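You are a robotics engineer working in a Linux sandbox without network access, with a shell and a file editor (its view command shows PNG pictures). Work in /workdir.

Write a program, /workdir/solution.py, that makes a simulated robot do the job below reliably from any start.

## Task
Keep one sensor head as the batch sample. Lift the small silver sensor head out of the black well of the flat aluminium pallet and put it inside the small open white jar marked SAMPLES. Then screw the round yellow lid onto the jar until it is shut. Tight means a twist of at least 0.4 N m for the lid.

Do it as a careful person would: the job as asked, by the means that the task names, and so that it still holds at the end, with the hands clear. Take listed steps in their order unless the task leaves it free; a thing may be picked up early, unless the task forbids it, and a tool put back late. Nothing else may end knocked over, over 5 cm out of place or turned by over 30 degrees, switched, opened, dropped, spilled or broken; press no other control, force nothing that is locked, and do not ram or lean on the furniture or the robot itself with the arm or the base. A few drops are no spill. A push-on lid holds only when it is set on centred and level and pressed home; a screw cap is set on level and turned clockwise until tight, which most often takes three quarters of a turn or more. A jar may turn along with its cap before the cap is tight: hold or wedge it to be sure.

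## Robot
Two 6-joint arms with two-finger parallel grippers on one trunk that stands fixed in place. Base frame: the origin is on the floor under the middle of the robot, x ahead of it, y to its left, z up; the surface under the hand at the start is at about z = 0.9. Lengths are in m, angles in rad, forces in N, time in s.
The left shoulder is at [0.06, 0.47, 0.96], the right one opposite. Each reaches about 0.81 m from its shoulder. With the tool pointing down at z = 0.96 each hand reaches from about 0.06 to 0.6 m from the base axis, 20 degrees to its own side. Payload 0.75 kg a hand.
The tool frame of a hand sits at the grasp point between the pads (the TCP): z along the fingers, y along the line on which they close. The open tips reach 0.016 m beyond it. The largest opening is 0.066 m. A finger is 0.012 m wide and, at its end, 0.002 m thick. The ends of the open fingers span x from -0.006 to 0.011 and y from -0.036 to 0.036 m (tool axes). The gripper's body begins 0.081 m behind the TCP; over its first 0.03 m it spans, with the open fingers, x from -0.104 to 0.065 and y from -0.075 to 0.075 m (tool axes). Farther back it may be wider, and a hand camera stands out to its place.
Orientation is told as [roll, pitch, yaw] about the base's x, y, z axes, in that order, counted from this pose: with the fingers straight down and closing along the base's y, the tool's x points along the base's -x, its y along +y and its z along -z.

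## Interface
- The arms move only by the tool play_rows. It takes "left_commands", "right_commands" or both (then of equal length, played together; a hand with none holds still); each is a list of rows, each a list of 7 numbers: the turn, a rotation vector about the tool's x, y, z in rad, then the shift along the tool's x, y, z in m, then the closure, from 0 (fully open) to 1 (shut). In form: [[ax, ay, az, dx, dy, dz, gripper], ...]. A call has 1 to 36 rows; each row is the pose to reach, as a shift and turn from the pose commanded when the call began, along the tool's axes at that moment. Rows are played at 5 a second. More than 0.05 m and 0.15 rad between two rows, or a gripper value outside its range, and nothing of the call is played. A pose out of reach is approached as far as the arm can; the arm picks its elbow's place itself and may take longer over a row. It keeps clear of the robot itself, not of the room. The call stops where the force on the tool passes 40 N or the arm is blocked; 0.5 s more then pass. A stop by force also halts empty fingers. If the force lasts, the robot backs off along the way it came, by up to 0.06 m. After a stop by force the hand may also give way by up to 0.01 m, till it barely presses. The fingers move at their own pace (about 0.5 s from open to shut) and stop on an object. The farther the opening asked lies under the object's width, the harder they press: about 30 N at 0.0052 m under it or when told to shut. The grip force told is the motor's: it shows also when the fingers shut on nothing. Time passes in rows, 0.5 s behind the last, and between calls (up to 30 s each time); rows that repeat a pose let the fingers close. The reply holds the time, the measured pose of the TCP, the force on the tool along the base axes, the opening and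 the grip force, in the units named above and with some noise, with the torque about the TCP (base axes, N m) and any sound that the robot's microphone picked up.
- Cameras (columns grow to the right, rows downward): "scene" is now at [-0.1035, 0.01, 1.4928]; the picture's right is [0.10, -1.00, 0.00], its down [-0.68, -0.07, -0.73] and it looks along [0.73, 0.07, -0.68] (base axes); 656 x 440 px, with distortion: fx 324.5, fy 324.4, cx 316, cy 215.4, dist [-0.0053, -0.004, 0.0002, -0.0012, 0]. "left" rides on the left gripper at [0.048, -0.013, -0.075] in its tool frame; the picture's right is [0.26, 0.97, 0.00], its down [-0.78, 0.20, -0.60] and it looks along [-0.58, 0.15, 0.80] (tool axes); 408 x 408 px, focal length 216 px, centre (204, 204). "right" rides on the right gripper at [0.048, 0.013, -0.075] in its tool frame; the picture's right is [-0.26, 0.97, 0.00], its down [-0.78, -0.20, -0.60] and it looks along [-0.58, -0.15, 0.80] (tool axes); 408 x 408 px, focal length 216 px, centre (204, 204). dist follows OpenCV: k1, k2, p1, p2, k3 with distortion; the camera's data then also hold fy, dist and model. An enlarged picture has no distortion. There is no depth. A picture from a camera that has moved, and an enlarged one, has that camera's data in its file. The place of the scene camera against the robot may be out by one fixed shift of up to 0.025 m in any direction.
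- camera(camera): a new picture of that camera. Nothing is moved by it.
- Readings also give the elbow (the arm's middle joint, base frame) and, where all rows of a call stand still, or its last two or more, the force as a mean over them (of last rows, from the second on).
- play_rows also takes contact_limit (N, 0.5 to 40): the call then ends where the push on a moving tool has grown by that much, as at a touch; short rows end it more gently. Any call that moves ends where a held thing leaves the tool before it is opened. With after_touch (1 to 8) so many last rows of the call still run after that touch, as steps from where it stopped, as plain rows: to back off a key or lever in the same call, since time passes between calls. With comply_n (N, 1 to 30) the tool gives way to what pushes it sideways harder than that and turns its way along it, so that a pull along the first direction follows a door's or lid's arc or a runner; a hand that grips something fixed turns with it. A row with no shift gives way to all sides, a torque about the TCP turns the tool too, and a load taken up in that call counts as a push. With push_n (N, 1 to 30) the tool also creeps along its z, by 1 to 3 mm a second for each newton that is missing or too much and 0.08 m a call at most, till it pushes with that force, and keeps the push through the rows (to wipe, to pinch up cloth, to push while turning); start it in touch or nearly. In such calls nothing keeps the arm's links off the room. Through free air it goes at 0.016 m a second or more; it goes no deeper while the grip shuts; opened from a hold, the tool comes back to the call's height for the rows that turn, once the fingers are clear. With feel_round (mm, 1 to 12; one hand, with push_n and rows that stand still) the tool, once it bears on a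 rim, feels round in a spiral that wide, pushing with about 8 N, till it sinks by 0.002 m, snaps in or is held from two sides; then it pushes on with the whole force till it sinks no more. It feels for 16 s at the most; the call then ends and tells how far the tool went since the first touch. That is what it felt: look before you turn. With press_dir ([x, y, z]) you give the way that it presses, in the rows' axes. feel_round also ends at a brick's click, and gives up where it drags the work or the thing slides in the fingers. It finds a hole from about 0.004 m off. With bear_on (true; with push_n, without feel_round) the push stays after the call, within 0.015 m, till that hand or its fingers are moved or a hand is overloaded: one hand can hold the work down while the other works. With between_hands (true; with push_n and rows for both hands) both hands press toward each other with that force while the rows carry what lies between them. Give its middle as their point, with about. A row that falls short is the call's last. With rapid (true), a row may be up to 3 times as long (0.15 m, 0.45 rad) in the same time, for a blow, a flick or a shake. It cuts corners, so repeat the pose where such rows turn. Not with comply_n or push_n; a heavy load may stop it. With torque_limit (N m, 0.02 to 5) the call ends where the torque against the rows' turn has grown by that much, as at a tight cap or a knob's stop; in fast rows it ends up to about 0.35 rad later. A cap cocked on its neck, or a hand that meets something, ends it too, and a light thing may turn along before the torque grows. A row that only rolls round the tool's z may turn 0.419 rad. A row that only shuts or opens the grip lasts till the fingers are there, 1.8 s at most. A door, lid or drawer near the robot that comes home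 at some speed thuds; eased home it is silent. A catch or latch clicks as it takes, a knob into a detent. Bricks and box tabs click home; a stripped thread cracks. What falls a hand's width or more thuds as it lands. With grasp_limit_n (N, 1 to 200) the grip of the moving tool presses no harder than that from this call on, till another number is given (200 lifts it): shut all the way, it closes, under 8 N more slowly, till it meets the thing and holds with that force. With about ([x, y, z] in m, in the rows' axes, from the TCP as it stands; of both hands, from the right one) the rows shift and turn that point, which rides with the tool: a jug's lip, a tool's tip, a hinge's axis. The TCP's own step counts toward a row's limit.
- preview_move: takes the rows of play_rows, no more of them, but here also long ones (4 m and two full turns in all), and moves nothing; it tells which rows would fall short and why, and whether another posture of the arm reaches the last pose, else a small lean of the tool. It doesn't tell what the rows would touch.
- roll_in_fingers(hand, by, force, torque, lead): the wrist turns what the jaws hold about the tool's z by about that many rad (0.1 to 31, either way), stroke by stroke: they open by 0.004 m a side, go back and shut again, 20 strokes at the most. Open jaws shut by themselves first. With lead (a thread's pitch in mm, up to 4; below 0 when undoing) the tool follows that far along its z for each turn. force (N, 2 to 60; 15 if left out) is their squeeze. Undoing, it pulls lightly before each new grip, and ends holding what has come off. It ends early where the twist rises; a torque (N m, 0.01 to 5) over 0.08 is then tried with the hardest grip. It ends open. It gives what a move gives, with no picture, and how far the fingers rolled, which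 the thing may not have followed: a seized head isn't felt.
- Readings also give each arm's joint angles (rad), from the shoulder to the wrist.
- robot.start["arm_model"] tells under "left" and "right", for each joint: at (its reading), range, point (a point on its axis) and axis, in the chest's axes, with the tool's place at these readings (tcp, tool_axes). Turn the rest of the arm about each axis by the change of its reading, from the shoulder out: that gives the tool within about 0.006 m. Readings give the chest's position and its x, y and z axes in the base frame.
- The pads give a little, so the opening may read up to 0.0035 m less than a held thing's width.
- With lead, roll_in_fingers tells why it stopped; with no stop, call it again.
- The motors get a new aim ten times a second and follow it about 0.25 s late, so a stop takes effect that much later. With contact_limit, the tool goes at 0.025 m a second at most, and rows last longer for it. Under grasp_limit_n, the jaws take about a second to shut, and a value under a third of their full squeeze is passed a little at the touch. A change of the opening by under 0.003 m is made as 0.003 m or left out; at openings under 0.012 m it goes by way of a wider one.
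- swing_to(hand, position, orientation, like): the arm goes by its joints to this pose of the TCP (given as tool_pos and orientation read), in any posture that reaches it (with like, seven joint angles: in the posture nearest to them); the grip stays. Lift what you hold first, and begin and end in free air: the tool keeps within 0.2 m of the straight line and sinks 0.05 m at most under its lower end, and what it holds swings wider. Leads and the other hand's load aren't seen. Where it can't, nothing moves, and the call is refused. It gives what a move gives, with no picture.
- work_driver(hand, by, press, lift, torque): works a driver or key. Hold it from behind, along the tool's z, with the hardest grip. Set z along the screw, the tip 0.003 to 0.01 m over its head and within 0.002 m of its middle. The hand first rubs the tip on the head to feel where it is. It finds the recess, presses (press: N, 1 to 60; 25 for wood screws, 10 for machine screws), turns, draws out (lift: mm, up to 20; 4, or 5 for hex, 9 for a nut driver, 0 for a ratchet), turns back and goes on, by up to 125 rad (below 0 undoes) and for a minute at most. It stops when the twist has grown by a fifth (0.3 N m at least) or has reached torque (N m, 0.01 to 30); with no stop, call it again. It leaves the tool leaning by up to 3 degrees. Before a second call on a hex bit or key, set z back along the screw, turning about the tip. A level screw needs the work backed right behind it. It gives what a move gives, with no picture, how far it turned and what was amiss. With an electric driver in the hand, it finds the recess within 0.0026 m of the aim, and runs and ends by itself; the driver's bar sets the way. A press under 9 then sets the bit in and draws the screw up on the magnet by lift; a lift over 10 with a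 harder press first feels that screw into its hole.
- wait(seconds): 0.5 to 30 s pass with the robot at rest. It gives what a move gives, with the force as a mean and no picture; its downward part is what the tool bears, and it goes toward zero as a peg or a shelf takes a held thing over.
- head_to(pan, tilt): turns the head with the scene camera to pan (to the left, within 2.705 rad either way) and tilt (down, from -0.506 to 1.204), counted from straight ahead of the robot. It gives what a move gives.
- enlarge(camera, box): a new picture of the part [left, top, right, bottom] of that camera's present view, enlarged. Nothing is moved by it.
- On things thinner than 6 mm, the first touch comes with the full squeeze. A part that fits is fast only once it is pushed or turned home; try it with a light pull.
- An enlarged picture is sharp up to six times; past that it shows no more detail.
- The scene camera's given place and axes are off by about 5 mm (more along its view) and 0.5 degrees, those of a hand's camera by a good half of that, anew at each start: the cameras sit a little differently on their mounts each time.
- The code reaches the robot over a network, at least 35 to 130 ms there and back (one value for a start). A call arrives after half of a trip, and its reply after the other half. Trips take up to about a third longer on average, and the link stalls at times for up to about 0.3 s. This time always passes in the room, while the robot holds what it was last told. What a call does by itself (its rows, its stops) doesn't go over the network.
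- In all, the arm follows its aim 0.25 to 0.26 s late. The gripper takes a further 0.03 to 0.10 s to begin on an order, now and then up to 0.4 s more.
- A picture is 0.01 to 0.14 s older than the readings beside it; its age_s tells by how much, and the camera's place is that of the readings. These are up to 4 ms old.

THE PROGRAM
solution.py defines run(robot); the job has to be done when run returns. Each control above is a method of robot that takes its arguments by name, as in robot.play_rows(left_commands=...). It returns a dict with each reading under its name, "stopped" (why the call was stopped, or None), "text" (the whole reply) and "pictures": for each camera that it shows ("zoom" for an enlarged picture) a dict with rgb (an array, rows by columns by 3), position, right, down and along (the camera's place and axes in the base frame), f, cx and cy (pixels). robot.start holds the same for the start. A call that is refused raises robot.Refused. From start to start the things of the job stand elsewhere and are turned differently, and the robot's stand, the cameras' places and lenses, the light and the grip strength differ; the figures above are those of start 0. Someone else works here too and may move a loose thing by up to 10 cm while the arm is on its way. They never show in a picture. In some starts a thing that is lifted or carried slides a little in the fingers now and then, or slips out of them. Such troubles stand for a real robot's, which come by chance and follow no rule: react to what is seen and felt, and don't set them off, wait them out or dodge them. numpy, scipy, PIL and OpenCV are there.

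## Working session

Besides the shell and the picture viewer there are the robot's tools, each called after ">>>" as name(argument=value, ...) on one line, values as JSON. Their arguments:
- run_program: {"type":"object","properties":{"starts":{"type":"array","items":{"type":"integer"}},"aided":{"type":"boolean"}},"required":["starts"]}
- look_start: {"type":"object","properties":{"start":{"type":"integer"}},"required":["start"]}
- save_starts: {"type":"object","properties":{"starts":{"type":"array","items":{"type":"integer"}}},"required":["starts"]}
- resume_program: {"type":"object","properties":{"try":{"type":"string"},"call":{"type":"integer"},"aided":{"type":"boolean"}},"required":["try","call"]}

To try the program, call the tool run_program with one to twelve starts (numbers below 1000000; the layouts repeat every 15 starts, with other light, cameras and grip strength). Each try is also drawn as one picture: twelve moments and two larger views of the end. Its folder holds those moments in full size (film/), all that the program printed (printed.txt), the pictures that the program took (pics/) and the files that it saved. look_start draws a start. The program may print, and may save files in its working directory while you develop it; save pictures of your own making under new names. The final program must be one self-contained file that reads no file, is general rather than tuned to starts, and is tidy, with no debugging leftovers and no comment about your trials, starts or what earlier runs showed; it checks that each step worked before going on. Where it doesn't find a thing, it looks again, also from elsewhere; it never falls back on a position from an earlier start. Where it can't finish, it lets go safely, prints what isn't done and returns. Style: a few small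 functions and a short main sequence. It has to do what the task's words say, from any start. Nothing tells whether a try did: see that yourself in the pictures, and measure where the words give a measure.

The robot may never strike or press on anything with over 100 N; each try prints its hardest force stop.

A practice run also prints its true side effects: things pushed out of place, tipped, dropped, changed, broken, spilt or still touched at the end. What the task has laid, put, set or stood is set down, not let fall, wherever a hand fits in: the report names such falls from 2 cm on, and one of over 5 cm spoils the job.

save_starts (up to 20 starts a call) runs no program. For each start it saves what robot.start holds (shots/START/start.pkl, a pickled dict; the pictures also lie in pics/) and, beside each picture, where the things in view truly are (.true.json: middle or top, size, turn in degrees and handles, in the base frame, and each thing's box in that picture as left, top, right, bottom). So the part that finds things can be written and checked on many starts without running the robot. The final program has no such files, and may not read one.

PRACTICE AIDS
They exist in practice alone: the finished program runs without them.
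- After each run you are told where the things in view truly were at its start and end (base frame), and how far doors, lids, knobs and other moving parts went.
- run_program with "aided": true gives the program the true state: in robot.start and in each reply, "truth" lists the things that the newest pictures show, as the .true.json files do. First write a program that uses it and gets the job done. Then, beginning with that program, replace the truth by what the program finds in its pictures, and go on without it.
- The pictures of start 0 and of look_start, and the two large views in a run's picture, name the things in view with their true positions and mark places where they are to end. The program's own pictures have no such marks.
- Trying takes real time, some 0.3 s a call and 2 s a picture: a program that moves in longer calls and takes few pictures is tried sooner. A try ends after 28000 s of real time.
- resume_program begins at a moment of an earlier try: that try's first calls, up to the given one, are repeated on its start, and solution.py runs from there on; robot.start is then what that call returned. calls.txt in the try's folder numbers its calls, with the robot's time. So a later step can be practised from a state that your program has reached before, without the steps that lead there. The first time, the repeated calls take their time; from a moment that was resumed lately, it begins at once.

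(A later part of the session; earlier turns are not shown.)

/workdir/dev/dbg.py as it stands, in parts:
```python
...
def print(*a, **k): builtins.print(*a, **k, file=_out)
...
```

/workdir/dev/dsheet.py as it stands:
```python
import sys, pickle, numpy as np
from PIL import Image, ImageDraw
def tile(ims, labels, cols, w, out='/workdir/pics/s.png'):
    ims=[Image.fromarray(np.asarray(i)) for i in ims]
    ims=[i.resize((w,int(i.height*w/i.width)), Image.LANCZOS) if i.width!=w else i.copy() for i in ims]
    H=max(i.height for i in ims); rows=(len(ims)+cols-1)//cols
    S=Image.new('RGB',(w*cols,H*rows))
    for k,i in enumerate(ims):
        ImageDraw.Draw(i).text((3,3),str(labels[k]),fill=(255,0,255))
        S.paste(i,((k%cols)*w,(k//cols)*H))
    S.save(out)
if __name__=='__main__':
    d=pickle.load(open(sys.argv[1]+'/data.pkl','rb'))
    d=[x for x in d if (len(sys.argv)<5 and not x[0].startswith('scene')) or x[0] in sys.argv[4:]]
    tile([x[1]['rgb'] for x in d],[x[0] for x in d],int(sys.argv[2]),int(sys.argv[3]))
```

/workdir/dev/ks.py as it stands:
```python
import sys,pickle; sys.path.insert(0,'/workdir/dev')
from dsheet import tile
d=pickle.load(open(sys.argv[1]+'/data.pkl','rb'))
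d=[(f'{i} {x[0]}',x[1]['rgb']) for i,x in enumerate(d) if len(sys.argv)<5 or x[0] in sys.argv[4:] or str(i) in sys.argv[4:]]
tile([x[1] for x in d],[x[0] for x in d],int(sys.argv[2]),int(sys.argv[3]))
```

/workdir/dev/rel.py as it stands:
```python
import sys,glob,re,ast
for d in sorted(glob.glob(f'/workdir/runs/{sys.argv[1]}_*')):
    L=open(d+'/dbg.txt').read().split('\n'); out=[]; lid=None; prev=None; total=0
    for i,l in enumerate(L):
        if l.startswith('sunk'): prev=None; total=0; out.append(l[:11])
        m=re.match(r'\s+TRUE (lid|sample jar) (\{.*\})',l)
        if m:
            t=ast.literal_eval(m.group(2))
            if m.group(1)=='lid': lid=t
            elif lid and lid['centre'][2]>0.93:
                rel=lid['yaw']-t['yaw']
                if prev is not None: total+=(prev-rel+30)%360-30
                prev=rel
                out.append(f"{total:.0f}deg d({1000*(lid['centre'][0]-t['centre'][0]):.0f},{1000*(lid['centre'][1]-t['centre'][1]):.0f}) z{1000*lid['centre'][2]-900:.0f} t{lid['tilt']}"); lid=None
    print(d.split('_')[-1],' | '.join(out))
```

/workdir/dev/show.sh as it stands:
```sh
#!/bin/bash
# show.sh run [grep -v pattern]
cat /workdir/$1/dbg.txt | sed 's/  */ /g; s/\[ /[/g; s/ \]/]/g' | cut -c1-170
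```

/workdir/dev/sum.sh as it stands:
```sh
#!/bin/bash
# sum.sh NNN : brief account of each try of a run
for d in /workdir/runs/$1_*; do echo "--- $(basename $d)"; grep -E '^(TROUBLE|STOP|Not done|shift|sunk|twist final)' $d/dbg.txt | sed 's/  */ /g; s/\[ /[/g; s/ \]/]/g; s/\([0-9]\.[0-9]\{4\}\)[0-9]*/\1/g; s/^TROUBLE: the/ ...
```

>>> run_program(starts=[32,33,36,37,38,39,40,41], aided=true)

```text
start 32: the program ran to its end; ended at 516 s after 410 calls; force stops 0; side effects: none; picture: runs/024_start32/film.png
truly, at the start (base frame, m): sensor head middle [0.47, -0.04, 0.921], turned -90.0 degrees; sample jar middle [0.321, 0.133, 0.924], turned -148.0 degrees; lid middle [0.41, 0.2, 0.906], turned -90.0 degrees; red emergency stop button middle [0.548, 0.345, 0.965], slid to 0.0 (shut 0.0, open 0.006); blue reset button middle [0.553, 0.425, 0.95], slid to -0.0 (shut 0.0, open 0.003); main switch middle [0.607, 0.335, 0.954], turned to 90.0 degrees (shut 0.0, open 90.0); conveyor switch middle [0.607, 0.395, 0.954], turned to 0.0 degrees (shut 0.0, open 70.0); transfer switch middle [0.607, 0.455, 0.954], turned to 0.0 degrees (shut 0.0, open 70.0); white gauge button middle [0.553, 0.525, 0.95], slid to -0.0 (shut 0.0, open 0.003); conveyor pallet middle [0.47, -0.04, 0.912], turned -90.0 degrees; glue dose dial middle [0.607, 0.515, 0.954], turned to 55.0 degrees (shut 0.0, open 110.0); cure time dial middle [0.72, 0.18, 1.019], turned to 0.0 degrees (shut 0.0, open 110.0); green glue button middle [0.553, 0.575, 0.95], slid to -0.0 (shut 0.0, open 0.003)
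truly, at the end (base frame, m): sensor head middle [0.471, -0.036, 0.921], turned -91.0 degrees; sample jar middle [0.321, 0.133, 0.924], turned -148.0 degrees; lid middle [0.41, 0.2, 0.906], turned -90.0 degrees; red emergency stop button middle [0.548, 0.345, 0.965], slid to 0.0 (shut 0.0, open 0.006); blue reset button middle [0.553, 0.425, 0.95], slid to -0.0 (shut 0.0, open 0.003); black camera button middle [0.553, 0.475, 0.95], slid to -0.0 (shut 0.0, open 0.003); white gauge button middle [0.553, 0.525, 0.95], slid to -0.0 (shut 0.0, open 0.003); main switch middle [0.607, 0.335, 0.954], turned to 90.0 degrees (shut 0.0, open 90.0); conveyor switch middle [0.607, 0.395, 0.954], turned to 0.0 degrees (shut 0.0, open 70.0); transfer switch middle [0.607, 0.455, 0.954], turned to 0.0 degrees (shut 0.0, open 70.0); green glue button middle [0.553, 0.575, 0.95], slid to -0.0 (shut 0.0, open 0.003); glue dose dial middle [0.607, 0.515, 0.954], turned to 55.0 degrees (shut 0.0, open 110.0); shuttle switch middle [0.607, 0.575, 0.954], turned to 0.0 degrees (shut 0.0, open 70.0); conveyor pallet middle [0.427, -0.042, 0.912], turned -91.0 degrees
truly, parts that move: red emergency stop button slides from 0 (shut) to 6 (open) mm: 0 at the start, 0 to 0 on the way, 0 at the end; blue reset button slides from 0 (shut) to 3 (open) mm: -0 at the start, -0 to -0 on the way, -0 at the end; main switch turns from 0 (shut) to 90 (open) degrees: 90 at the start, 90 to 90 on the way, 90 at the end; conveyor switch turns from 0 (shut) to 70 (open) degrees: 0 at the start, 0 to 0 on the way, 0 at the end; transfer switch turns from 0 (shut) to 70 (open) degrees: 0 at the start, 0 to 0 on the way, 0 at the end; white gauge button slides from 0 (shut) to 3 (open) mm: -0 at the start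, -0 to -0 on the way, -0 at the end; glue dose dial turns from 0 (shut) to 110 (open) degrees: 55 at the start, 55 to 55 on the way, 55 at the end; cure time dial turns from 0 (shut) to 110 (open) degrees: 0 at the start, 0 to 0 on the way, 0 at the end

start 33: the program ran to its end; ended at 387 s after 357 calls; force stops 0; side effects: none; picture: runs/024_start33/film.png
truly, at the start (base frame, m): sensor head middle [0.47, -0.09, 0.921], turned -90.0 degrees; sample jar middle [0.433, 0.075, 0.924], turned 91.0 degrees; lid middle [0.41, 0.15, 0.906], turned -90.0 degrees; conveyor pallet middle [0.47, -0.09, 0.912], turned -90.0 degrees; red emergency stop button middle [0.548, 0.295, 0.965], slid to 0.0 (shut 0.0, open 0.006); blue reset button middle [0.553, 0.375, 0.95], slid to -0.0 (shut 0.0, open 0.003); main switch middle [0.607, 0.285, 0.954], turned to 90.0 degrees (shut 0.0, open 90.0); conveyor switch middle [0.607, 0.345, 0.954], turned to 0.0 degrees (shut 0.0, open 70.0); black camera button middle [0.553, 0.425, 0.95], slid to -0.0 (shut 0.0, open 0.003); top right drawer middle [0.427, -0.018, 0.748], slid to 0.0 (shut 0.0, open 0.36); transfer switch middle [0.607, 0.405, 0.954], turned to 0.0 degrees (shut 0.0, open 70.0); white gauge button middle [0.553, 0.475, 0.95], slid to -0.0 (shut 0.0, open 0.003); cure time dial middle [0.72, 0.13, 1.019], turned to 0.0 degrees (shut 0.0, open 110.0)
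truly, at the end (base frame, m): sample jar middle [0.432, 0.076, 0.924], turned 36.0 degrees; red emergency stop button middle [0.548, 0.295, 0.965], slid to 0.0 (shut 0.0, open 0.006); blue reset button middle [0.553, 0.375, 0.95], slid to -0.0 (shut 0.0, open 0.003); black camera button middle [0.553, 0.425, 0.95], slid to -0.0 (shut 0.0, open 0.003); white gauge button middle [0.553, 0.475, 0.95], slid to -0.0 (shut 0.0, open 0.003); lid middle [0.432, 0.076, 0.946], turned -13.0 degrees; conveyor switch middle [0.607, 0.345, 0.954], turned to 0.0 degrees (shut 0.0, open 70.0); transfer switch middle [0.607, 0.405, 0.954], turned to 0.0 degrees (shut 0.0, open 70.0); main switch middle [0.607, 0.285, 0.954], turned to 90.0 degrees (shut 0.0, open 90.0); glue dose dial middle [0.607, 0.465, 0.954], turned to 55.0 degrees (shut 0.0, open 110.0); conveyor pallet middle [0.47, -0.09, 0.912], turned -90.0 degrees
truly, parts that move: red emergency stop button slides from 0 (shut) to 6 (open) mm: 0 at the start, 0 to 0 on the way, 0 at the end; blue reset button slides from 0 (shut) to 3 (open) mm: -0 at the start, -0 to -0 on the way, -0 at the end; main switch turns from 0 (shut) to 90 (open) degrees: 90 at the start, 90 to 90 on the way, 90 at the end; conveyor switch turns from 0 (shut) to 70 (open) degrees: 0 at the start, 0 to 0 on the way, 0 at the end; black camera button slides from 0 (shut) to 3 (open) mm: -0 at the start, -0 to -0 on the way, -0 at the end; top right drawer slides from 0 (shut) to 360 (open) mm: 0 at the start, 0 to 0 on the way, 0 at the end; transfer switch turns from 0 (shut) to 70 (open) degrees: 0 at the start, 0 to 0 on the way, 0 at the end; white gauge button slides from 0 (shut) to 3 (open) mm: -0 at the start, -0 to -0 on the way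, -0 at the end

start 36: the program ran to its end; ended at 313 s after 264 calls; force stops 0; side effects: none; picture: runs/024_start36/film.png
truly, at the start (base frame, m): sensor head middle [0.47, -0.19, 0.921], turned -90.0 degrees; sample jar middle [0.322, -0.095, 0.924], turned 30.0 degrees; conveyor pallet middle [0.47, -0.19, 0.912], turned -90.0 degrees; green glue button middle [0.553, 0.425, 0.95], slid to -0.0 (shut 0.0, open 0.003); white gauge button middle [0.553, 0.375, 0.95], slid to -0.0 (shut 0.0, open 0.003); black camera button middle [0.553, 0.325, 0.95], slid to -0.0 (shut 0.0, open 0.003); lid middle [0.41, 0.05, 0.906], turned -90.0 degrees; shuttle switch middle [0.607, 0.425, 0.954], turned to 0.0 degrees (shut 0.0, open 70.0); purge cup middle [0.55, 0.61, 0.915], turned -90.0 degrees; blue reset button middle [0.553, 0.275, 0.95], slid to -0.0 (shut 0.0, open 0.003); glue dose dial middle [0.607, 0.365, 0.954], turned to 55.0 degrees (shut 0.0, open 110.0); transfer switch middle [0.607, 0.305, 0.954], turned to 0.0 degrees (shut 0.0, open 70.0); red emergency stop button middle [0.548, 0.195, 0.965], slid to 0.0 (shut 0.0, open 0.006); top right drawer middle [0.427, -0.118, 0.748], slid to 0.0 (shut 0.0, open 0.36); conveyor switch middle [0.607, 0.245, 0.954], turned to 0.0 degrees (shut 0.0, open 70.0)
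truly, at the end (base frame, m): sample jar middle [0.299, -0.17, 0.924], turned -6.0 degrees; lid middle [0.299, -0.17, 0.946], turned 51.0 degrees; white gauge button middle [0.553, 0.375, 0.95], slid to -0.0 (shut 0.0, open 0.003); black camera button middle [0.553, 0.325, 0.95], slid to -0.0 (shut 0.0, open 0.003); green glue button middle [0.553, 0.425, 0.95], slid to -0.0 (shut 0.0, open 0.003); blue reset button middle [0.553, 0.275, 0.95], slid to -0.0 (shut 0.0, open 0.003); conveyor pallet middle [0.47, -0.189, 0.912], turned -90.0 degrees; red emergency stop button middle [0.548, 0.195, 0.965], slid to 0.0 (shut 0.0, open 0.006); glue dose dial middle [0.607, 0.365, 0.954], turned to 55.0 degrees (shut 0.0, open 110.0); shuttle switch middle [0.607, 0.425, 0.954], turned to 0.0 degrees (shut 0.0, open 70.0); transfer switch middle [0.607, 0.305, 0.954], turned to 0.0 degrees (shut 0.0, open 70.0); conveyor switch middle [0.607, 0.245, 0.954], turned to 0.0 degrees (shut 0.0, open 70.0); main switch middle [0.607, 0.185, 0.954], turned to 90.0 degrees (shut 0.0, open 90.0); purge cup middle [0.55, 0.61, 0.915], turned -90.0 degrees
truly, parts that move: green glue button slides from 0 (shut) to 3 (open) mm: -0 at the start, -0 to -0 on the way, -0 at the end; white gauge button slides from 0 (shut) to 3 (open) mm: -0 at the start, -0 to -0 on the way, -0 at the end; black camera button slides from 0 (shut) to 3 (open) mm: -0 at the start, -0 to -0 on the way, -0 at the end; shuttle switch turns from 0 (shut) to 70 (open) degrees: 0 at the start, 0 to 0 on the way, 0 at the end; blue reset button slides from 0 (shut) to 3 (open) mm: -0 at the start, -0 to -0 on the way, -0 at the end; glue dose dial turns from 0 (shut) to 110 (open) degrees: 55 at the start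, 55 to 55 on the way, 55 at the end; transfer switch turns from 0 (shut) to 70 (open) degrees: 0 at the start, 0 to 0 on the way, 0 at the end; red emergency stop button slides from 0 (shut) to 6 (open) mm: 0 at the start, 0 to 0 on the way, 0 at the end

start 37: the program ran to its end; ended at 244 s after 201 calls; force stops 0; side effects: none; picture: runs/024_start37/film.png
truly, at the start (base frame, m): sensor head middle [0.47, -0.09, 0.921], turned -90.0 degrees; sample jar middle [0.329, 0.076, 0.924], turned 95.0 degrees; lid middle [0.41, 0.15, 0.906], turned -90.0 degrees; conveyor pallet middle [0.47, -0.09, 0.912], turned -90.0 degrees; red emergency stop button middle [0.548, 0.295, 0.965], slid to 0.0 (shut 0.0, open 0.006); blue reset button middle [0.553, 0.375, 0.95], slid to -0.0 (shut 0.0, open 0.003); main switch middle [0.607, 0.285, 0.954], turned to 90.0 degrees (shut 0.0, open 90.0); conveyor switch middle [0.607, 0.345, 0.954], turned to 0.0 degrees (shut 0.0, open 70.0); black camera button middle [0.553, 0.425, 0.95], slid to -0.0 (shut 0.0, open 0.003); top right drawer middle [0.427, -0.018, 0.748], slid to 0.0 (shut 0.0, open 0.36); transfer switch middle [0.607, 0.405, 0.954], turned to 0.0 degrees (shut 0.0, open 70.0); white gauge button middle [0.553, 0.475, 0.95], slid to -0.0 (shut 0.0, open 0.003); cure time dial middle [0.72, 0.13, 1.019], turned to 0.0 degrees (shut 0.0, open 110.0)
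truly, at the end (base frame, m): sample jar middle [0.326, 0.086, 0.924], turned 71.0 degrees; red emergency stop button middle [0.548, 0.295, 0.965], slid to 0.0 (shut 0.0, open 0.006); lid middle [0.326, 0.086, 0.946], turned 42.0 degrees; blue reset button middle [0.553, 0.375, 0.95], slid to -0.0 (shut 0.0, open 0.003); black camera button middle [0.553, 0.425, 0.95], slid to -0.0 (shut 0.0, open 0.003); white gauge button middle [0.553, 0.475, 0.95], slid to -0.0 (shut 0.0, open 0.003); conveyor switch middle [0.607, 0.345, 0.954], turned to 0.0 degrees (shut 0.0, open 70.0); transfer switch middle [0.607, 0.405, 0.954], turned to 0.0 degrees (shut 0.0, open 70.0); main switch middle [0.607, 0.285, 0.954], turned to 90.0 degrees (shut 0.0, open 90.0); glue dose dial middle [0.607, 0.465, 0.954], turned to 55.0 degrees (shut 0.0, open 110.0); conveyor pallet middle [0.47, -0.09, 0.912], turned -90.0 degrees
truly, parts that move: red emergency stop button slides from 0 (shut) to 6 (open) mm: 0 at the start, 0 to 0 on the way, 0 at the end; blue reset button slides from 0 (shut) to 3 (open) mm: -0 at the start, -0 to -0 on the way, -0 at the end; main switch turns from 0 (shut) to 90 (open) degrees: 90 at the start, 90 to 90 on the way, 90 at the end; conveyor switch turns from 0 (shut) to 70 (open) degrees: 0 at the start, 0 to 0 on the way, 0 at the end; black camera button slides from 0 (shut) to 3 (open) mm: -0 at the start, -0 to -0 on the way, -0 at the end; top right drawer slides from 0 (shut) to 360 (open) mm: 0 at the start, 0 to 0 on the way, 0 at the end; transfer switch turns from 0 (shut) to 70 (open) degrees: 0 at the start, 0 to 0 on the way, 0 at the end; white gauge button slides from 0 (shut) to 3 (open) mm: -0 at the start, -0 to -0 on the way,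 -0 at the end

start 38: the program ran to its end; ended at 280 s after 225 calls; force stops 0; side effects: none; picture: runs/024_start38/film.png
truly, at the start (base frame, m): sensor head middle [0.47, -0.14, 0.921], turned -90.0 degrees; sample jar middle [0.317, 0.001, 0.924], turned 21.0 degrees; lid middle [0.41, 0.1, 0.906], turned -90.0 degrees; conveyor pallet middle [0.47, -0.14, 0.912], turned -90.0 degrees; red emergency stop button middle [0.548, 0.245, 0.965], slid to 0.0 (shut 0.0, open 0.006); main switch middle [0.607, 0.235, 0.954], turned to 90.0 degrees (shut 0.0, open 90.0); blue reset button middle [0.553, 0.325, 0.95], slid to -0.0 (shut 0.0, open 0.003); top right drawer middle [0.427, -0.068, 0.748], slid to 0.0 (shut 0.0, open 0.36); conveyor switch middle [0.607, 0.295, 0.954], turned to 0.0 degrees (shut 0.0, open 70.0); black camera button middle [0.553, 0.375, 0.95], slid to -0.0 (shut 0.0, open 0.003)
truly, at the end (base frame, m): sample jar middle [0.318, 0.039, 0.924], turned -23.0 degrees; black camera button middle [0.553, 0.375, 0.95], slid to -0.0 (shut 0.0, open 0.003); white gauge button middle [0.553, 0.425, 0.95], slid to -0.0 (shut 0.0, open 0.003); red emergency stop button middle [0.548, 0.245, 0.965], slid to 0.0 (shut 0.0, open 0.006); green glue button middle [0.553, 0.475, 0.95], slid to -0.0 (shut 0.0, open 0.003); lid middle [0.318, 0.039, 0.946], turned 30.0 degrees; transfer switch middle [0.607, 0.355, 0.954], turned to 0.0 degrees (shut 0.0, open 70.0); glue dose dial middle [0.607, 0.415, 0.954], turned to 55.0 degrees (shut 0.0, open 110.0); conveyor switch middle [0.607, 0.295, 0.954], turned to 0.0 degrees (shut 0.0, open 70.0); conveyor pallet middle [0.471, -0.14, 0.912], turned -90.0 degrees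; shuttle switch middle [0.607, 0.475, 0.954], turned to 0.0 degrees (shut 0.0, open 70.0); main switch middle [0.607, 0.235, 0.954], turned to 90.0 degrees (shut 0.0, open 90.0)
truly, parts that move: red emergency stop button slides from 0 (shut) to 6 (open) mm: 0 at the start, 0 to 0 on the way, 0 at the end; main switch turns from 0 (shut) to 90 (open) degrees: 90 at the start, 90 to 90 on the way, 90 at the end; blue reset button slides from 0 (shut) to 3 (open) mm: -0 at the start, -0 to -0 on the way, -0 at the end; top right drawer slides from 0 (shut) to 360 (open) mm: 0 at the start, 0 to 0 on the way, 0 at the end; conveyor switch turns from 0 (shut) to 70 (open) degrees: 0 at the start, 0 to 0 on the way, 0 at the end; black camera button slides from 0 (shut) to 3 (open) mm: -0 at the start, -0 to -0 on the way, -0 at the end; white gauge button slides from 0 (shut) to 3 (open) mm: -0 at the start, -0 to -0 on the way, -0 at the end; green glue button slides from 0 (shut) to 3 (open) mm: -0 at the start, -0 to -0 on the way, -0 at the end

start 39: the program ran to its end; ended at 380 s after 310 calls; force stops 0; side effects: none; picture: runs/024_start39/film.png
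truly, at the start (base frame, m): sensor head middle [0.47, -0.19, 0.921], turned -90.0 degrees; sample jar middle [0.317, -0.012, 0.924], turned -71.0 degrees; lid middle [0.41, 0.05, 0.906], turned -90.0 degrees; conveyor pallet middle [0.47, -0.19, 0.912], turned -90.0 degrees; red emergency stop button middle [0.548, 0.195, 0.965], slid to 0.0 (shut 0.0, open 0.006); blue reset button middle [0.553, 0.275, 0.95], slid to -0.0 (shut 0.0, open 0.003); main switch middle [0.607, 0.185, 0.954], turned to 90.0 degrees (shut 0.0, open 90.0); conveyor switch middle [0.607, 0.245, 0.954], turned to 0.0 degrees (shut 0.0, open 70.0); transfer switch middle [0.607, 0.305, 0.954], turned to 0.0 degrees (shut 0.0, open 70.0)
truly, at the end (base frame, m): sample jar middle [0.309, -0.107, 0.924], turned -81.0 degrees; lid middle [0.309, -0.107, 0.946], turned 86.0 degrees; white gauge button middle [0.553, 0.375, 0.95], slid to -0.0 (shut 0.0, open 0.003); black camera button middle [0.553, 0.325, 0.95], slid to -0.0 (shut 0.0, open 0.003); conveyor pallet middle [0.47, -0.19, 0.912], turned -90.0 degrees; red emergency stop button middle [0.548, 0.195, 0.965], slid to 0.0 (shut 0.0, open 0.006); glue dose dial middle [0.607, 0.365, 0.954], turned to 55.0 degrees (shut 0.0, open 110.0); transfer switch middle [0.607, 0.305, 0.954], turned to 0.0 degrees (shut 0.0, open 70.0); shuttle switch middle [0.607, 0.425, 0.954], turned to 0.0 degrees (shut 0.0, open 70.0); conveyor switch middle [0.607, 0.245, 0.954], turned to 0.0 degrees (shut 0.0, open 70.0); main switch middle [0.607, 0.185, 0.954], turned to 90.0 degrees (shut 0.0, open 90.0); purge cup middle [0.55, 0.61, 0.915], turned -90.0 degrees
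truly, parts that move: red emergency stop button slides from 0 (shut) to 6 (open) mm: 0 at the start, 0 to 0 on the way, 0 at the end; blue reset button slides from 0 (shut) to 3 (open) mm: -0 at the start, -0 to -0 on the way, -0 at the end; main switch turns from 0 (shut) to 90 (open) degrees: 90 at the start, 90 to 90 on the way, 90 at the end; conveyor switch turns from 0 (shut) to 70 (open) degrees: 0 at the start, 0 to 0 on the way, 0 at the end; transfer switch turns from 0 (shut) to 70 (open) degrees: 0 at the start, 0 to 0 on the way, 0 at the end; green glue button slides from 0 (shut) to 3 (open) mm: -0 at the start, -0 to -0 on the way, -0 at the end; glue dose dial turns from 0 (shut) to 110 (open) degrees: 55 at the start, 55 to 55 on the way, 55 at the end; white gauge button slides from 0 (shut) to 3 (open) mm: -0 at the start, -0 to -0 on the way, -0 at the end

start 40: the program ran to its end; ended at 264 s after 227 calls; force stops 0; side effects: none; picture: runs/024_start40/film.png
truly, at the start (base frame, m): sensor head middle [0.52, -0.09, 0.921], turned -90.0 degrees; sample jar middle [0.408, 0.067, 0.924], turned -173.0 degrees; lid middle [0.46, 0.15, 0.906], turned -90.0 degrees; conveyor pallet middle [0.52, -0.09, 0.912], turned -90.0 degrees; red emergency stop button middle [0.598, 0.295, 0.965], slid to 0.0 (shut 0.0, open 0.006)
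truly, at the end (base frame, m): sample jar middle [0.409, 0.077, 0.924], turned 121.0 degrees; lid middle [0.409, 0.077, 0.946], turned -5.0 degrees; red emergency stop button middle [0.598, 0.295, 0.965], slid to 0.0 (shut 0.0, open 0.006); blue reset button middle [0.603, 0.375, 0.95], slid to -0.0 (shut 0.0, open 0.003); black camera button middle [0.603, 0.425, 0.95], slid to -0.0 (shut 0.0, open 0.003); white gauge button middle [0.603, 0.475, 0.95], slid to -0.0 (shut 0.0, open 0.003); conveyor switch middle [0.657, 0.345, 0.954], turned to 0.0 degrees (shut 0.0, open 70.0); transfer switch middle [0.657, 0.405, 0.954], turned to 0.0 degrees (shut 0.0, open 70.0); main switch middle [0.657, 0.285, 0.954], turned to 90.0 degrees (shut 0.0, open 90.0); glue dose dial middle [0.657, 0.465, 0.954], turned to 55.0 degrees (shut 0.0, open 110.0); conveyor pallet middle [0.52, -0.09, 0.912], turned -90.0 degrees
truly, parts that move: red emergency stop button slides from 0 (shut) to 6 (open) mm: 0 at the start, 0 to 0 on the way, 0 at the end; blue reset button slides from 0 (shut) to 3 (open) mm: -0 at the start, -0 to -0 on the way, -0 at the end; black camera button slides from 0 (shut) to 3 (open) mm: -0 at the start, -0 to -0 on the way, -0 at the end; white gauge button slides from 0 (shut) to 3 (open) mm: -0 at the start, -0 to -0 on the way, -0 at the end; green glue button slides from 0 (shut) to 3 (open) mm: -0 at the start, -0 to -0 on the way, -0 at the end; conveyor switch turns from 0 (shut) to 70 (open) degrees: 0 at the start, 0 to 0 on the way, 0 at the end; transfer switch turns from 0 (shut) to 70 (open) degrees: 0 at the start, 0 to 0 on the way, 0 at the end; main switch turns from 0 (shut) to 90 (open) degrees: 90 at the start, 90 to 90 on the way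, 90 at the end

start 41: the program ran to its end; ended at 249 s after 209 calls; force stops 0; side effects: none; picture: runs/024_start41/film.png
truly, at the start (base frame, m): sensor head middle [0.47, -0.09, 0.921], turned -90.0 degrees; sample jar middle [0.354, 0.079, 0.924], turned -126.0 degrees; conveyor pallet middle [0.47, -0.09, 0.912], turned -90.0 degrees; lid middle [0.41, 0.15, 0.906], turned -90.0 degrees; red emergency stop button middle [0.548, 0.295, 0.965], slid to 0.0 (shut 0.0, open 0.006); blue reset button middle [0.553, 0.375, 0.95], slid to -0.0 (shut 0.0, open 0.003); main switch middle [0.607, 0.285, 0.954], turned to 90.0 degrees (shut 0.0, open 90.0); black camera button middle [0.553, 0.425, 0.95], slid to -0.0 (shut 0.0, open 0.003); conveyor switch middle [0.607, 0.345, 0.954], turned to 0.0 degrees (shut 0.0, open 70.0); top right drawer middle [0.427, -0.018, 0.748], slid to 0.0 (shut 0.0, open 0.36); transfer switch middle [0.607, 0.405, 0.954], turned to 0.0 degrees (shut 0.0, open 70.0)
truly, at the end (base frame, m): sample jar middle [0.357, 0.085, 0.924], turned 156.0 degrees; red emergency stop button middle [0.548, 0.295, 0.965], slid to 0.0 (shut 0.0, open 0.006); blue reset button middle [0.553, 0.375, 0.95], slid to -0.0 (shut 0.0, open 0.003); black camera button middle [0.553, 0.425, 0.95], slid to -0.0 (shut 0.0, open 0.003); lid middle [0.357, 0.085, 0.946], turned -15.0 degrees; white gauge button middle [0.553, 0.475, 0.95], slid to -0.0 (shut 0.0, open 0.003); conveyor switch middle [0.607, 0.345, 0.954], turned to 0.0 degrees (shut 0.0, open 70.0); transfer switch middle [0.607, 0.405, 0.954], turned to 0.0 degrees (shut 0.0, open 70.0); main switch middle [0.607, 0.285, 0.954], turned to 90.0 degrees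 (shut 0.0, open 90.0); glue dose dial middle [0.607, 0.465, 0.954], turned to 55.0 degrees (shut 0.0, open 110.0); conveyor pallet middle [0.47, -0.09, 0.912], turned -90.0 degrees
truly, parts that move: red emergency stop button slides from 0 (shut) to 6 (open) mm: 0 at the start, 0 to 0 on the way, 0 at the end; blue reset button slides from 0 (shut) to 3 (open) mm: -0 at the start, -0 to -0 on the way, -0 at the end; main switch turns from 0 (shut) to 90 (open) degrees: 90 at the start, 90 to 90 on the way, 90 at the end; black camera button slides from 0 (shut) to 3 (open) mm: -0 at the start, -0 to -0 on the way, -0 at the end; conveyor switch turns from 0 (shut) to 70 (open) degrees: 0 at the start, 0 to 0 on the way, 0 at the end; top right drawer slides from 0 (shut) to 360 (open) mm: 0 at the start, 0 to 0 on the way, 0 at the end; transfer switch turns from 0 (shut) to 70 (open) degrees: 0 at the start, 0 to 0 on the way, 0 at the end; glue dose dial turns from 0 (shut) to 110 (open) degrees: 55 at the start, 55 to 55 on the way, 55 at the end
```

```bash
cd /workdir; dev/sum.sh 024; python dev/rel.py 024; dev/show.sh runs/024_start32 | grep -v -E '^ (mv|nd)' | sed -n 13,75p
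```

```text
--- 024_start32
! sensor head has been moved|13 ! fingers have missed the sensor head|Not done: the sensor head isn't in the jar|Not done: the lid isn't screwed tight onto the jar|Not done: the jar hasn't been seen to stand shut in its place
--- 024_start33
shift jar [-0.045 -0.005 0.] left|sunk 0.0064|twist final 0.88 lag 0.055|shift shut jar [0.0451 0.006 -0.] left|! shut jar has been moved|shift shut jar [0.0451 0.006 -0.] left|! shut jar has been moved|shift shut jar [0.0451 0.006 -0.] left|! shut jar has been moved|shift shut jar [0.0451 0.006 -0.] left|! shut jar has been moved|shift shut jar [0.0451 0.006 -0.] left|! shut jar has been moved|shift shut jar [0.0451 0.006 -0.] left|! shut jar has been moved|shift shut jar [0.0451 0.006 -0.] left
--- 024_start36
shift jar [0. 0.11 0.] right|! jar has been moved|shift jar [0. 0.185 0.] right|sunk 0.0054|twist final 0.66 lag 0.043|shift shut jar [0.0006 -0.1854 -0.] right
--- 024_start37
sunk 0.0052|twist final 0.76 lag 0.053
--- 024_start38
shift jar [0. 0.03 0.] left|sunk 0.0055|twist final 0.67 lag 0.052
--- 024_start39
shift jar [0. 0.04 0.] left|! jar has been moved|shift jar [0. 0.145 0.] right|sunk 0.0019|! lid doesn't go onto the neck|sunk 0.0053|twist final 0.79 lag 0.054|shift shut jar [0.0011 -0.145 -0.] right
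--- 024_start40
sunk -0.0005|! lid doesn't go onto the neck|sunk 0.0056|twist final 0.67 lag 0.045
--- 024_start41
! lid has been moved|sunk 0.0063|twist final 0.76 lag 0.052
start32 
start33 sunk 0.0064 | 0deg d(1,-1) z49 t2 | 128deg d(0,0) z47 t0 | 123deg d(2,9) z54 t24 | 260deg d(2,10) z53 t27 | 264deg d(0,0) z46 t0 | 264deg d(0,0) z46 t0 | 264deg d(0,0) z46 t0 | 264deg d(0,0) z46 t0 | 264deg d(0,0) z46 t0 | 264deg d(0,0) z46 t0 | 264deg d(0,0) z46 t0
start36 sunk 0.0054 | 0deg d(1,-1) z49 t2 | 156deg d(0,0) z47 t0 | 154deg d(1,11) z53 t29 | 265deg d(1,10) z51 t29 | 262deg d(0,0) z46 t0
start37 sunk 0.0052 | 0deg d(1,-1) z49 t2 | 162deg d(0,0) z47 t0 | 158deg d(0,10) z55 t27 | 268deg d(0,10) z53 t28 | 267deg d(0,0) z46 t0
start38 sunk 0.0055 | 0deg d(0,-1) z49 t2 | 146deg d(0,0) z47 t0 | 145deg d(2,10) z58 t28 | 264deg d(1,9) z58 t25 | 260deg d(0,0) z46 t0
start39 sunk 0.0019 | 0deg d(0,-1) z53 t2 | 0deg d(0,-1) z69 t2 | sunk 0.0053 | 0deg d(1,-2) z49 t4 | 170deg d(0,0) z47 t0 | 172deg d(0,10) z62 t28 | 268deg d(0,10) z61 t28 | 266deg d(0,0) z46 t0
start40 sunk -0.000 | 0deg d(-1,0) z54 t2 | 0deg d(-4,4) z66 t2 | sunk 0.0056 | 0deg d(0,-1) z49 t2 | 117deg d(0,0) z47 t0 | 118deg d(3,10) z61 t27 | 266deg d(2,9) z60 t26 | 262deg d(0,0) z46 t0
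start41 sunk 0.0063 | 0deg d(0,-1) z49 t2 | 108deg d(0,0) z47 t0 | 106deg d(1,12) z64 t29 | 263deg d(1,10) z62 t28 | 262deg d(0,0) z46 t0
== bag_head 13
jar score 1.0
jar shares [1. 0.42 0.56]
sight right jar [0.3262 0.128 0.9531] axis [0.0891 -0.0452 0.995] rel [0.0132 0.0714 -0.0517]
overreach right jar -0.0199
head score 0.90 [0.0038 -0.0017 0.026]
head score 0.88 [-0.0003 0.0003 0.]
sight right sensor head [0.4787 -0.0423 0.9311] axis [-0.0872 -0.9962 0.] rel [0.0385 0.0748 -0.0643]
head score 0.92 [-0.0007 0.0025 0.]
sight right sensor head [0.478 -0.0399 0.9311] axis [-0.0872 -0.9962 0.] rel [0.0053 0.081 -0.0705]
head score 0.18 [-0.017 -0.0109 0.016]
head score 0.42 [-0.059 0.0596 0.01]
TROUBLE: the sensor head has been moved
 TRUE lid {'centre': [0.41, 0.2, 0.906], 'yaw': -90.0, 'tilt': 0, 'foot_top_z': [0.9, 0.912]}
 TRUE sample jar {'centre': [0.321, 0.133, 0.924], 'yaw': -148.0, 'tilt': 0, 'foot_top_z': [0.9, 0.948]}
 TRUE sensor head {'centre': [0.51, -0.03, 0.921], 'yaw': -86.0, 'tilt': 0, 'foot_top_z': [0.916, 0.926]}
== bag_head 29
jar score 1.0
jar shares [1. 0.44 0.57]
sight right jar [0.3277 0.1289 0.9546] axis [0.0038 0.0027 1.] rel [0.0076 0.0825 -0.0625]
overreach right jar -0.0174
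head score 0.93 [0.0416 0.0032 0.026]
head score 0.88 [0.0003 0.0006 0.]
sight right sensor head [0.5199 -0.0361 0.9326] axis [-0. -1. 0.] rel [0.076 0.0776 -0.0697]
head score 0.92 [-0.0009 0.0057 0.]
sight right sensor head [0.519 -0.0304 0.9326] axis [-0. -1. 0.] rel [-0.0014 0.0975 -0.0542]
head score 0.93 [-0.0069 -0.0033 0.]
sight right sensor head [0.5121 -0.0337 0.9326] axis [-0. -1. 0.] rel [-0.005 0.0095 -0.0454]
head score 0.90 [0.0003 -0. 0.]
sight right sensor head [0.5124 -0.0337 0.9326] axis [-0. -1. 0.] rel [-0.0004 0.0097 -0.0233]
TROUBLE: the fingers have missed the sensor head
 TRUE lid {'centre': [0.41, 0.2, 0.906], 'yaw': -90.0, 'tilt': 0, 'foot_top_z': [0.9, 0.912]}
 TRUE sample jar {'centre': [0.321, 0.133, 0.924], 'yaw': -148.0, 'tilt': 0, 'foot_top_z': [0.9, 0.948]}
 TRUE sensor head {'centre': [0.509, -0.031, 0.921], 'yaw': -89.0, 'tilt': 0, 'foot_top_z': [0.916, 0.926]}
== bag_head 56
jar score 1.0
jar shares [1. 0.44 0.57]
sight right jar [0.3276 0.1292 0.9544] axis [-0.002 -0.0015 1.] rel [0.005 0.0842 -0.0636]
overreach right jar -0.0176
head score 0.92 [0.0045 -0.0003 0.026]
head score 0.85 [-0.0003 0. 0.]
sight right sensor head [0.5166 -0.034 0.9324] axis [-0.0872 -0.9962 0.] rel [0.0404 0.0748 -0.0726]
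head score 0.89 [0.0011 0.0026 0.]
sight right sensor head [0.5178 -0.0313 0.9324] axis [-0.0872 -0.9962 0.] rel [0.0091 0.0877 -0.0611]
head score 0.89 [-0.0071 -0.0024 0.]
sight right sensor head [0.5106 -0.0337 0.9324] axis [-0.0872 -0.9962 0.] rel [-0.0063 0.0075 -0.0448]
head score 0.85 [0.0009 -0.0004 0.]
sight right sensor head [0.5115 -0.0341 0.9324] axis [-0.0872 -0.9962 0.] rel [0.0017 0.0085 -0.0227]
TROUBLE: the fingers have missed the sensor head
 TRUE lid {'centre': [0.41, 0.2, 0.906], 'yaw': -90.0, 'tilt': 0, 'foot_top_z': [0.9, 0.912]}
 TRUE sample jar {'centre': [0.321, 0.133, 0.924], 'yaw': -148.0, 'tilt': 0, 'foot_top_z': [0.9, 0.948]}
 TRUE sensor head {'centre': [0.509, -0.031, 0.921], 'yaw': -89.0, 'tilt': 0, 'foot_top_z': [0.916, 0.926]}
== bag_head 86
jar score 1.0
jar shares [1. 0.44 0.57]
sight right jar [0.3275 0.1292 0.9543] axis [0.0016 -0.0002 1.] rel [0.0047 0.0826 -0.0623]
overreach right jar -0.0176
head score 0.91 [0.0059 -0.0003 0.026]
head score 0.87 [-0.0006 -0.0002 0.]
sight right sensor head [0.5168 -0.0347 0.9323] axis [-0.0872 -0.9962 0.] rel [0.0422 0.0722 -0.0735]
head score 0.91 [0.0015 0.0035 0.]
sight right sensor head [0.5183 -0.0312 0.9323] axis [-0.0872 -0.9962 0.] rel [0.0089 0.0929 -0.0574]
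head score 0.91 [-0.0075 -0.0033 0.]
```

```bash
cd /workdir; dev/show.sh runs/024_start32 | grep -B12 -m1 'fingers have missed'; python - <<'E'
import pickle
K=pickle.load(open('runs/024_start32/data.pkl','rb'))
print([ (i,k[0][0],k[2].get('arm','')[:1]) for i,k in enumerate(K)][:40], len(K))
L=pickle.load(open('runs/024_start32/log.pkl','rb'))
for i in range(48,58): print(i,L[i][0],L[i][2].get('right_width'),L[i][2].get('right_tool_pos'),L[i][2].get('right_force'))
E
python dev/ks.py runs/024_start32 3 480 19 21 24 25 26 27
```

```text
head score 0.93 [-0.0069 -0.0033 0.]
sight right sensor head [0.5121 -0.0337 0.9326] axis [-0. -1. 0.] rel [-0.005 0.0095 -0.0454]
 mv r t=43 to [0.5121 -0.0433 0.9543] err [-2. 0.3 -9.2] rot [-11. 15. 2.] lead [1 -51 -6 6 0 -1] el 0.85 Fz 1.7 w 0.036
 mv r t=44 to [0.5121 -0.0433 0.9543] err [0.8 1.3 1.3] rot [3. -4. 3.] lead [-2 -55 -10 5 -2 0] el 0.84 Fz -8.5 w 0.036
 nd err [-0.6 -1. 2.7] step [0. -7. 7.] lead [-1 -51 -7 0 1 0] q5 1.23 Fz -5.8
 nd err [0.7 -0.1 1.6] step [6. 5. -5.] lead [-1 -3 -8 8 2 1] q5 1.24 Fz 3.6
head score 0.90 [0.0003 -0. 0.]
sight right sensor head [0.5124 -0.0337 0.9326] axis [-0. -1. 0.] rel [-0.0004 0.0097 -0.0233]
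 mv r t=48 to [0.5124 -0.0433 0.9433] err [0.2 -0.1 -0.7] rot [-6. 2. 7.] lead [-1 -11 9 12 -11 -2] el 0.86 Fz 6.3 w 0.036
 nd err [-1. 0.5 -1.8] step [3. 0. 0.] lead [0 -10 -3 0 -3 0] q5 1.21 Fz 5.6
 nd err [1.2 1.1 -0.1] step [-0. -6. -3.] lead [0 -8 -7 -5 1 0] q5 1.21 Fz 7.2
 nd err [1. 1. 1.6] step [0. -5. 8.] lead [-1 -8 -7 -4 8 -6] q5 1.19 Fz 3.8
TROUBLE: the fingers have missed the sensor head
[(0, 'z', 'l'), (1, 'z', 'l'), (2, 'z', 'r'), (3, 'z', 'r'), (4, 's', ''), (5, 's', ''), (6, 's', ''), (7, 'l', ''), (8, 'z', 'r'), (9, 'l', ''), (10, 'z', 'r'), (11, 'z', 'r'), (12, 'z', 'r'), (13, 'l', ''), (14, 'l', ''), (15, 'l', ''), (16, 's', ''), (17, 'l', ''), (18, 'z', 'r'), (19, 'l', ''), (20, 'z', 'r'), (21, 'z', 'r'), (22, 'z', 'r'), (23, 'z', 'r'), (24, 'l', ''), (25, 'l', ''), (26, 's', ''), (27, 'l', ''), (28, 'z', 'r'), (29, 'l', ''), (30, 'z', 'r'), (31, 'z', 'r'), (32, 'z', 'r'), (33, 'z', 'r'), (34, 'l', ''), (35, 'l', ''), (36, 's', ''), (37, 'l', ''), (38, 'z', 'r'), (39, 'l', '')] 148
48 play_rows 0.036 [0.5126, -0.0434, 0.9426] [6.7, 4.0, 6.3]
49 play_rows 0.036 [0.5114, -0.0428, 0.939] [6.6, 3.3, 5.6]
50 play_rows 0.0364 [0.5136, -0.0422, 0.939] [7.2, 4.3, 7.2]
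51 play_rows 0.036 [0.5134, -0.0423, 0.9389] [3.8, 3.2, 3.8]
52 play_rows 0.0163 [0.515, -0.0439, 0.9389] [-3.8, -2.4, 3.3]
53 play_rows 0.0331 [0.5151, -0.0441, 0.9388] [4.0, 2.7, 5.8]
54 camera None None None
55 camera None None None
56 camera None None None
57 play_rows 0.0659 [0.5154, -0.045, 0.9387] [-12.0, -7.1, 1.4]
```

View /workdir/pics/s.png

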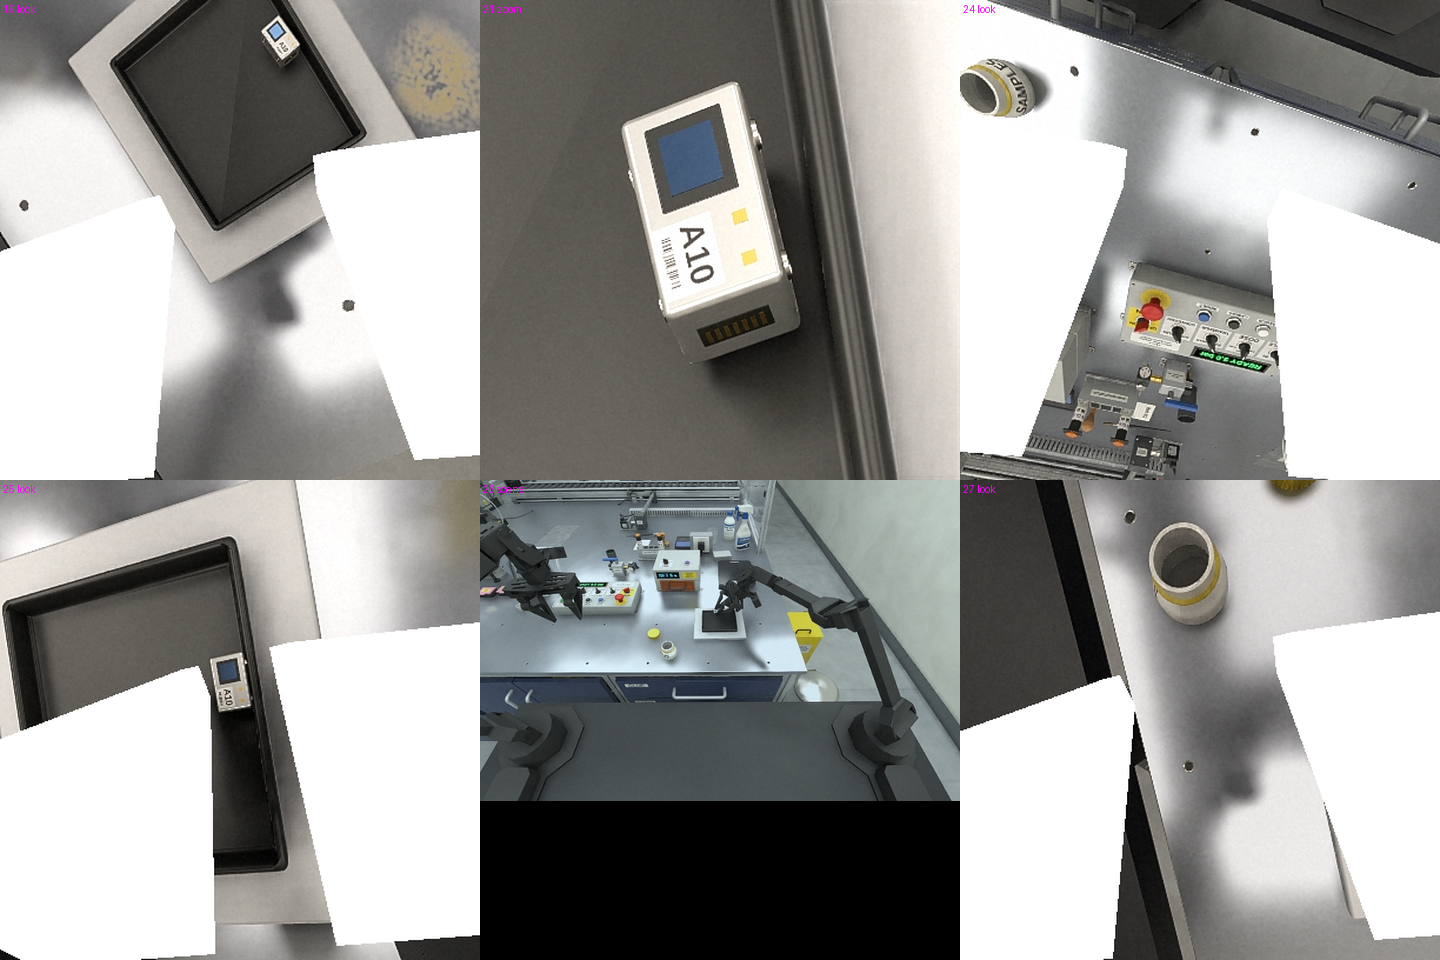

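```bash
cd /workdir; dev/show.sh runs/024_start33 | grep -v -E '^ (nd)' | grep -A48 -m1 '== return_jar'; python - <<'E'
import pickle
K=pickle.load(open('runs/024_start33/data.pkl','rb'))
print([ (i,k[0][0],k[2].get('arm','')[:1]) for i,k in enumerate(K)][55:85], len(K))
E
```

```text
== return_jar 212
shift shut jar [0.0451 0.006 -0.] left
 mv l t=270 to [0.3575 0.1546 1.0223] err [-2.7 0.6 4.8] rot [-12. -5. 2.] lead [-2 -31 1 5 -10 -2] el 1.84 Fz 4.1 w 0.0657
lid score 0.9463044
held shares [np.float64(0.4666666666666667), np.float64(0.3)]
sight left shut jar [0.3915 0.0759 0.9529] axis [0.0143 0.0083 0.9999] rel [0.0367 -0.0793 -0.0742]
 mv l t=272 to [0.3704 0.1352 1.038] err [1.5 -1.1 -0.6] rot [6. 7. -8.] lead [4 -3 -13 -5 1 6] el 1.46 Fz -7.7 w 0.0657
held shares [np.float64(0.4666666666666667), np.float64(0.3)]
sight left shut jar [0.3902 0.0761 0.9535] axis [0.0055 -0.0014 1.] rel [0.0183 -0.058 -0.0839]
 mv l t=274 to [0.388 0.0821 1.0041] err [-0.2 -0.9 1.] rot [4. 3. -0.] lead [2 -7 -2 -3 -21 2] el 1.31 Fz -4.5 w 0.0657
held shares [np.float64(0.4666666666666667), np.float64(0.16666666666666666)]
sight left shut jar [0.3887 0.0756 0.953] axis [-0.0472 -0.0078 0.9989] rel [0.0009 -0.0056 -0.0521]
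 mv l t=276 to [0.3866 0.0816 0.9776] err [1.1 -2.1 2.7] rot [-15. -11. -9.] lead [2 -3 -1 -1 -6 5] el 1.40 Fz 7.6 w 0.0657
held shares [np.float64(0.4666666666666667), np.float64(0.13333333333333333)]
lid score 0.99053377
held shares [np.float64(0.4666666666666667), np.float64(0.13333333333333333)]
TROUBLE: the shut jar has been moved
 TRUE lid {'centre': [0.388, 0.072, 0.946], 'yaw': -13.0, 'tilt': 0, 'foot_top_z': [0.94, 0.952]}
 TRUE sample jar {'centre': [0.388, 0.072, 0.924], 'yaw': 36.0, 'tilt': 0, 'foot_top_z': [0.9, 0.948]}
 TRUE sensor head {'centre': [0.39, 0.083, 0.909], 'yaw': -162.0, 'tilt': 0, 'foot_top_z': [0.904, 0.914]}
== return_jar 230
shift shut jar [0.0451 0.006 -0.] left
 mv l t=282 to [0.3882 0.0814 0.992] err [-3.8 3.5 -5.9] rot [10. 11. -4.] lead [3 -35 -27 -7 9 8] el 1.39 Fz -9.7 w 0.0657
 mv l t=284 to [0.361 0.1528 1.02] err [-1.3 0.5 2.2] rot [-1. -1. 6.] lead [-5 -28 -2 10 -11 -7] el 1.82 Fz 4.4 w 0.0657
lid score 0.9454537
held shares [np.float64(0.4666666666666667), np.float64(0.28888888888888886)]
sight left shut jar [0.3917 0.0758 0.9531] axis [0.0146 0.0082 0.9999] rel [0.032 -0.0775 -0.0691]
 mv l t=286 to [0.3704 0.1351 1.0383] err [0.2 1. 4.2] rot [-1. -6. 5.] lead [1 4 -22 -1 4 1] el 1.47 Fz -7.5 w 0.0657
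held shares [np.float64(0.4666666666666667), np.float64(0.28888888888888886)]
sight left shut jar [0.3904 0.0763 0.9537] axis [0.0081 0.0092 0.9999] rel [0.0198 -0.0598 -0.0888]
 mv l t=288 to [0.3882 0.0823 1.0043] err [2.3 -2.1 -2.1] rot [-0. -8. 4.] lead [-1 -4 -18 6 -1 -4] el 1.32 Fz -4.3 w 0.0657
held shares [np.float64(0.4777777777777778), np.float64(0.16666666666666666)]
sight left shut jar [0.389 0.0758 0.953] axis [-0.0302 -0.002 0.9995] rel [0.0001 -0.0049 -0.0489]
 mv l t=290 to [0.3869 0.0818 0.9775] err [-0.9 0.3 0.8] rot [1. 5. -5.] lead [0 -4 0 6 -9 -2] el 1.39 Fz 7.6 w 0.0657
held shares [np.float64(0.4666666666666667), np.float64(0.13333333333333333)]
lid score 0.99174386
held shares [np.float64(0.4666666666666667), np.float64(0.12222222222222222)]
TROUBLE: the shut jar has been moved
 TRUE lid {'centre': [0.388, 0.072, 0.946], 'yaw': -13.0, 'tilt': 0, 'foot_top_z': [0.94, 0.952]}
 TRUE sample jar {'centre': [0.388, 0.072, 0.924], 'yaw': 36.0, 'tilt': 0, 'foot_top_z': [0.9, 0.948]}
 TRUE sensor head {'centre': [0.39, 0.083, 0.909], 'yaw': -162.0, 'tilt': 0, 'foot_top_z': [0.904, 0.914]}
== return_jar 250
shift shut jar [0.0451 0.006 -0.] left
 mv l t=297 to [0.3875 0.0814 0.992] err [-0.8 1.1 -2.9] rot [7. 6. -1.] lead [0 -42 -21 -2 7 -4] el 1.37 Fz -10.1 w 0.0657
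 mv l t=299 to [0.3612 0.153 1.0199] err [-2.1 1.3 3.4] rot [-1. -1. 0.] lead [-6 -31 -2 9 -5 -7] el 1.82 Fz 3.3 w 0.0657
lid score 0.94899154
held shares [np.float64(0.4666666666666667), np.float64(0.28888888888888886)]
sight left shut jar [0.3918 0.0756 0.9526] axis [0.0157 0.0103 0.9998] rel [0.0327 -0.0787 -0.0707]
 mv l t=301 to [0.3704 0.1349 1.0378] err [-0.2 1.1 2.5] rot [-2. -8. -9.] lead [1 4 -24 0 7 6] el 1.48 Fz -8.6 w 0.0657
[(55, 'z', 'l'), (56, 'z', 'l'), (57, 'z', 'l'), (58, 'l', ''), (59, 'z', 'l'), (60, 'l', ''), (61, 'l', ''), (62, 's', ''), (63, 'l', ''), (64, 'z', 'l'), (65, 'z', 'l'), (66, 'z', 'l'), (67, 'z', 'l'), (68, 'l', ''), (69, 'z', 'l'), (70, 'l', ''), (71, 'l', ''), (72, 's', ''), (73, 'l', ''), (74, 'z', 'l'), (75, 'z', 'l'), (76, 'z', 'l'), (77, 'z', 'l'), (78, 'l', ''), (79, 'z', 'l'), (80, 'l', ''), (81, 'l', ''), (82, 's', ''), (83, 'l', ''), (84, 'z', 'l')] 121
```

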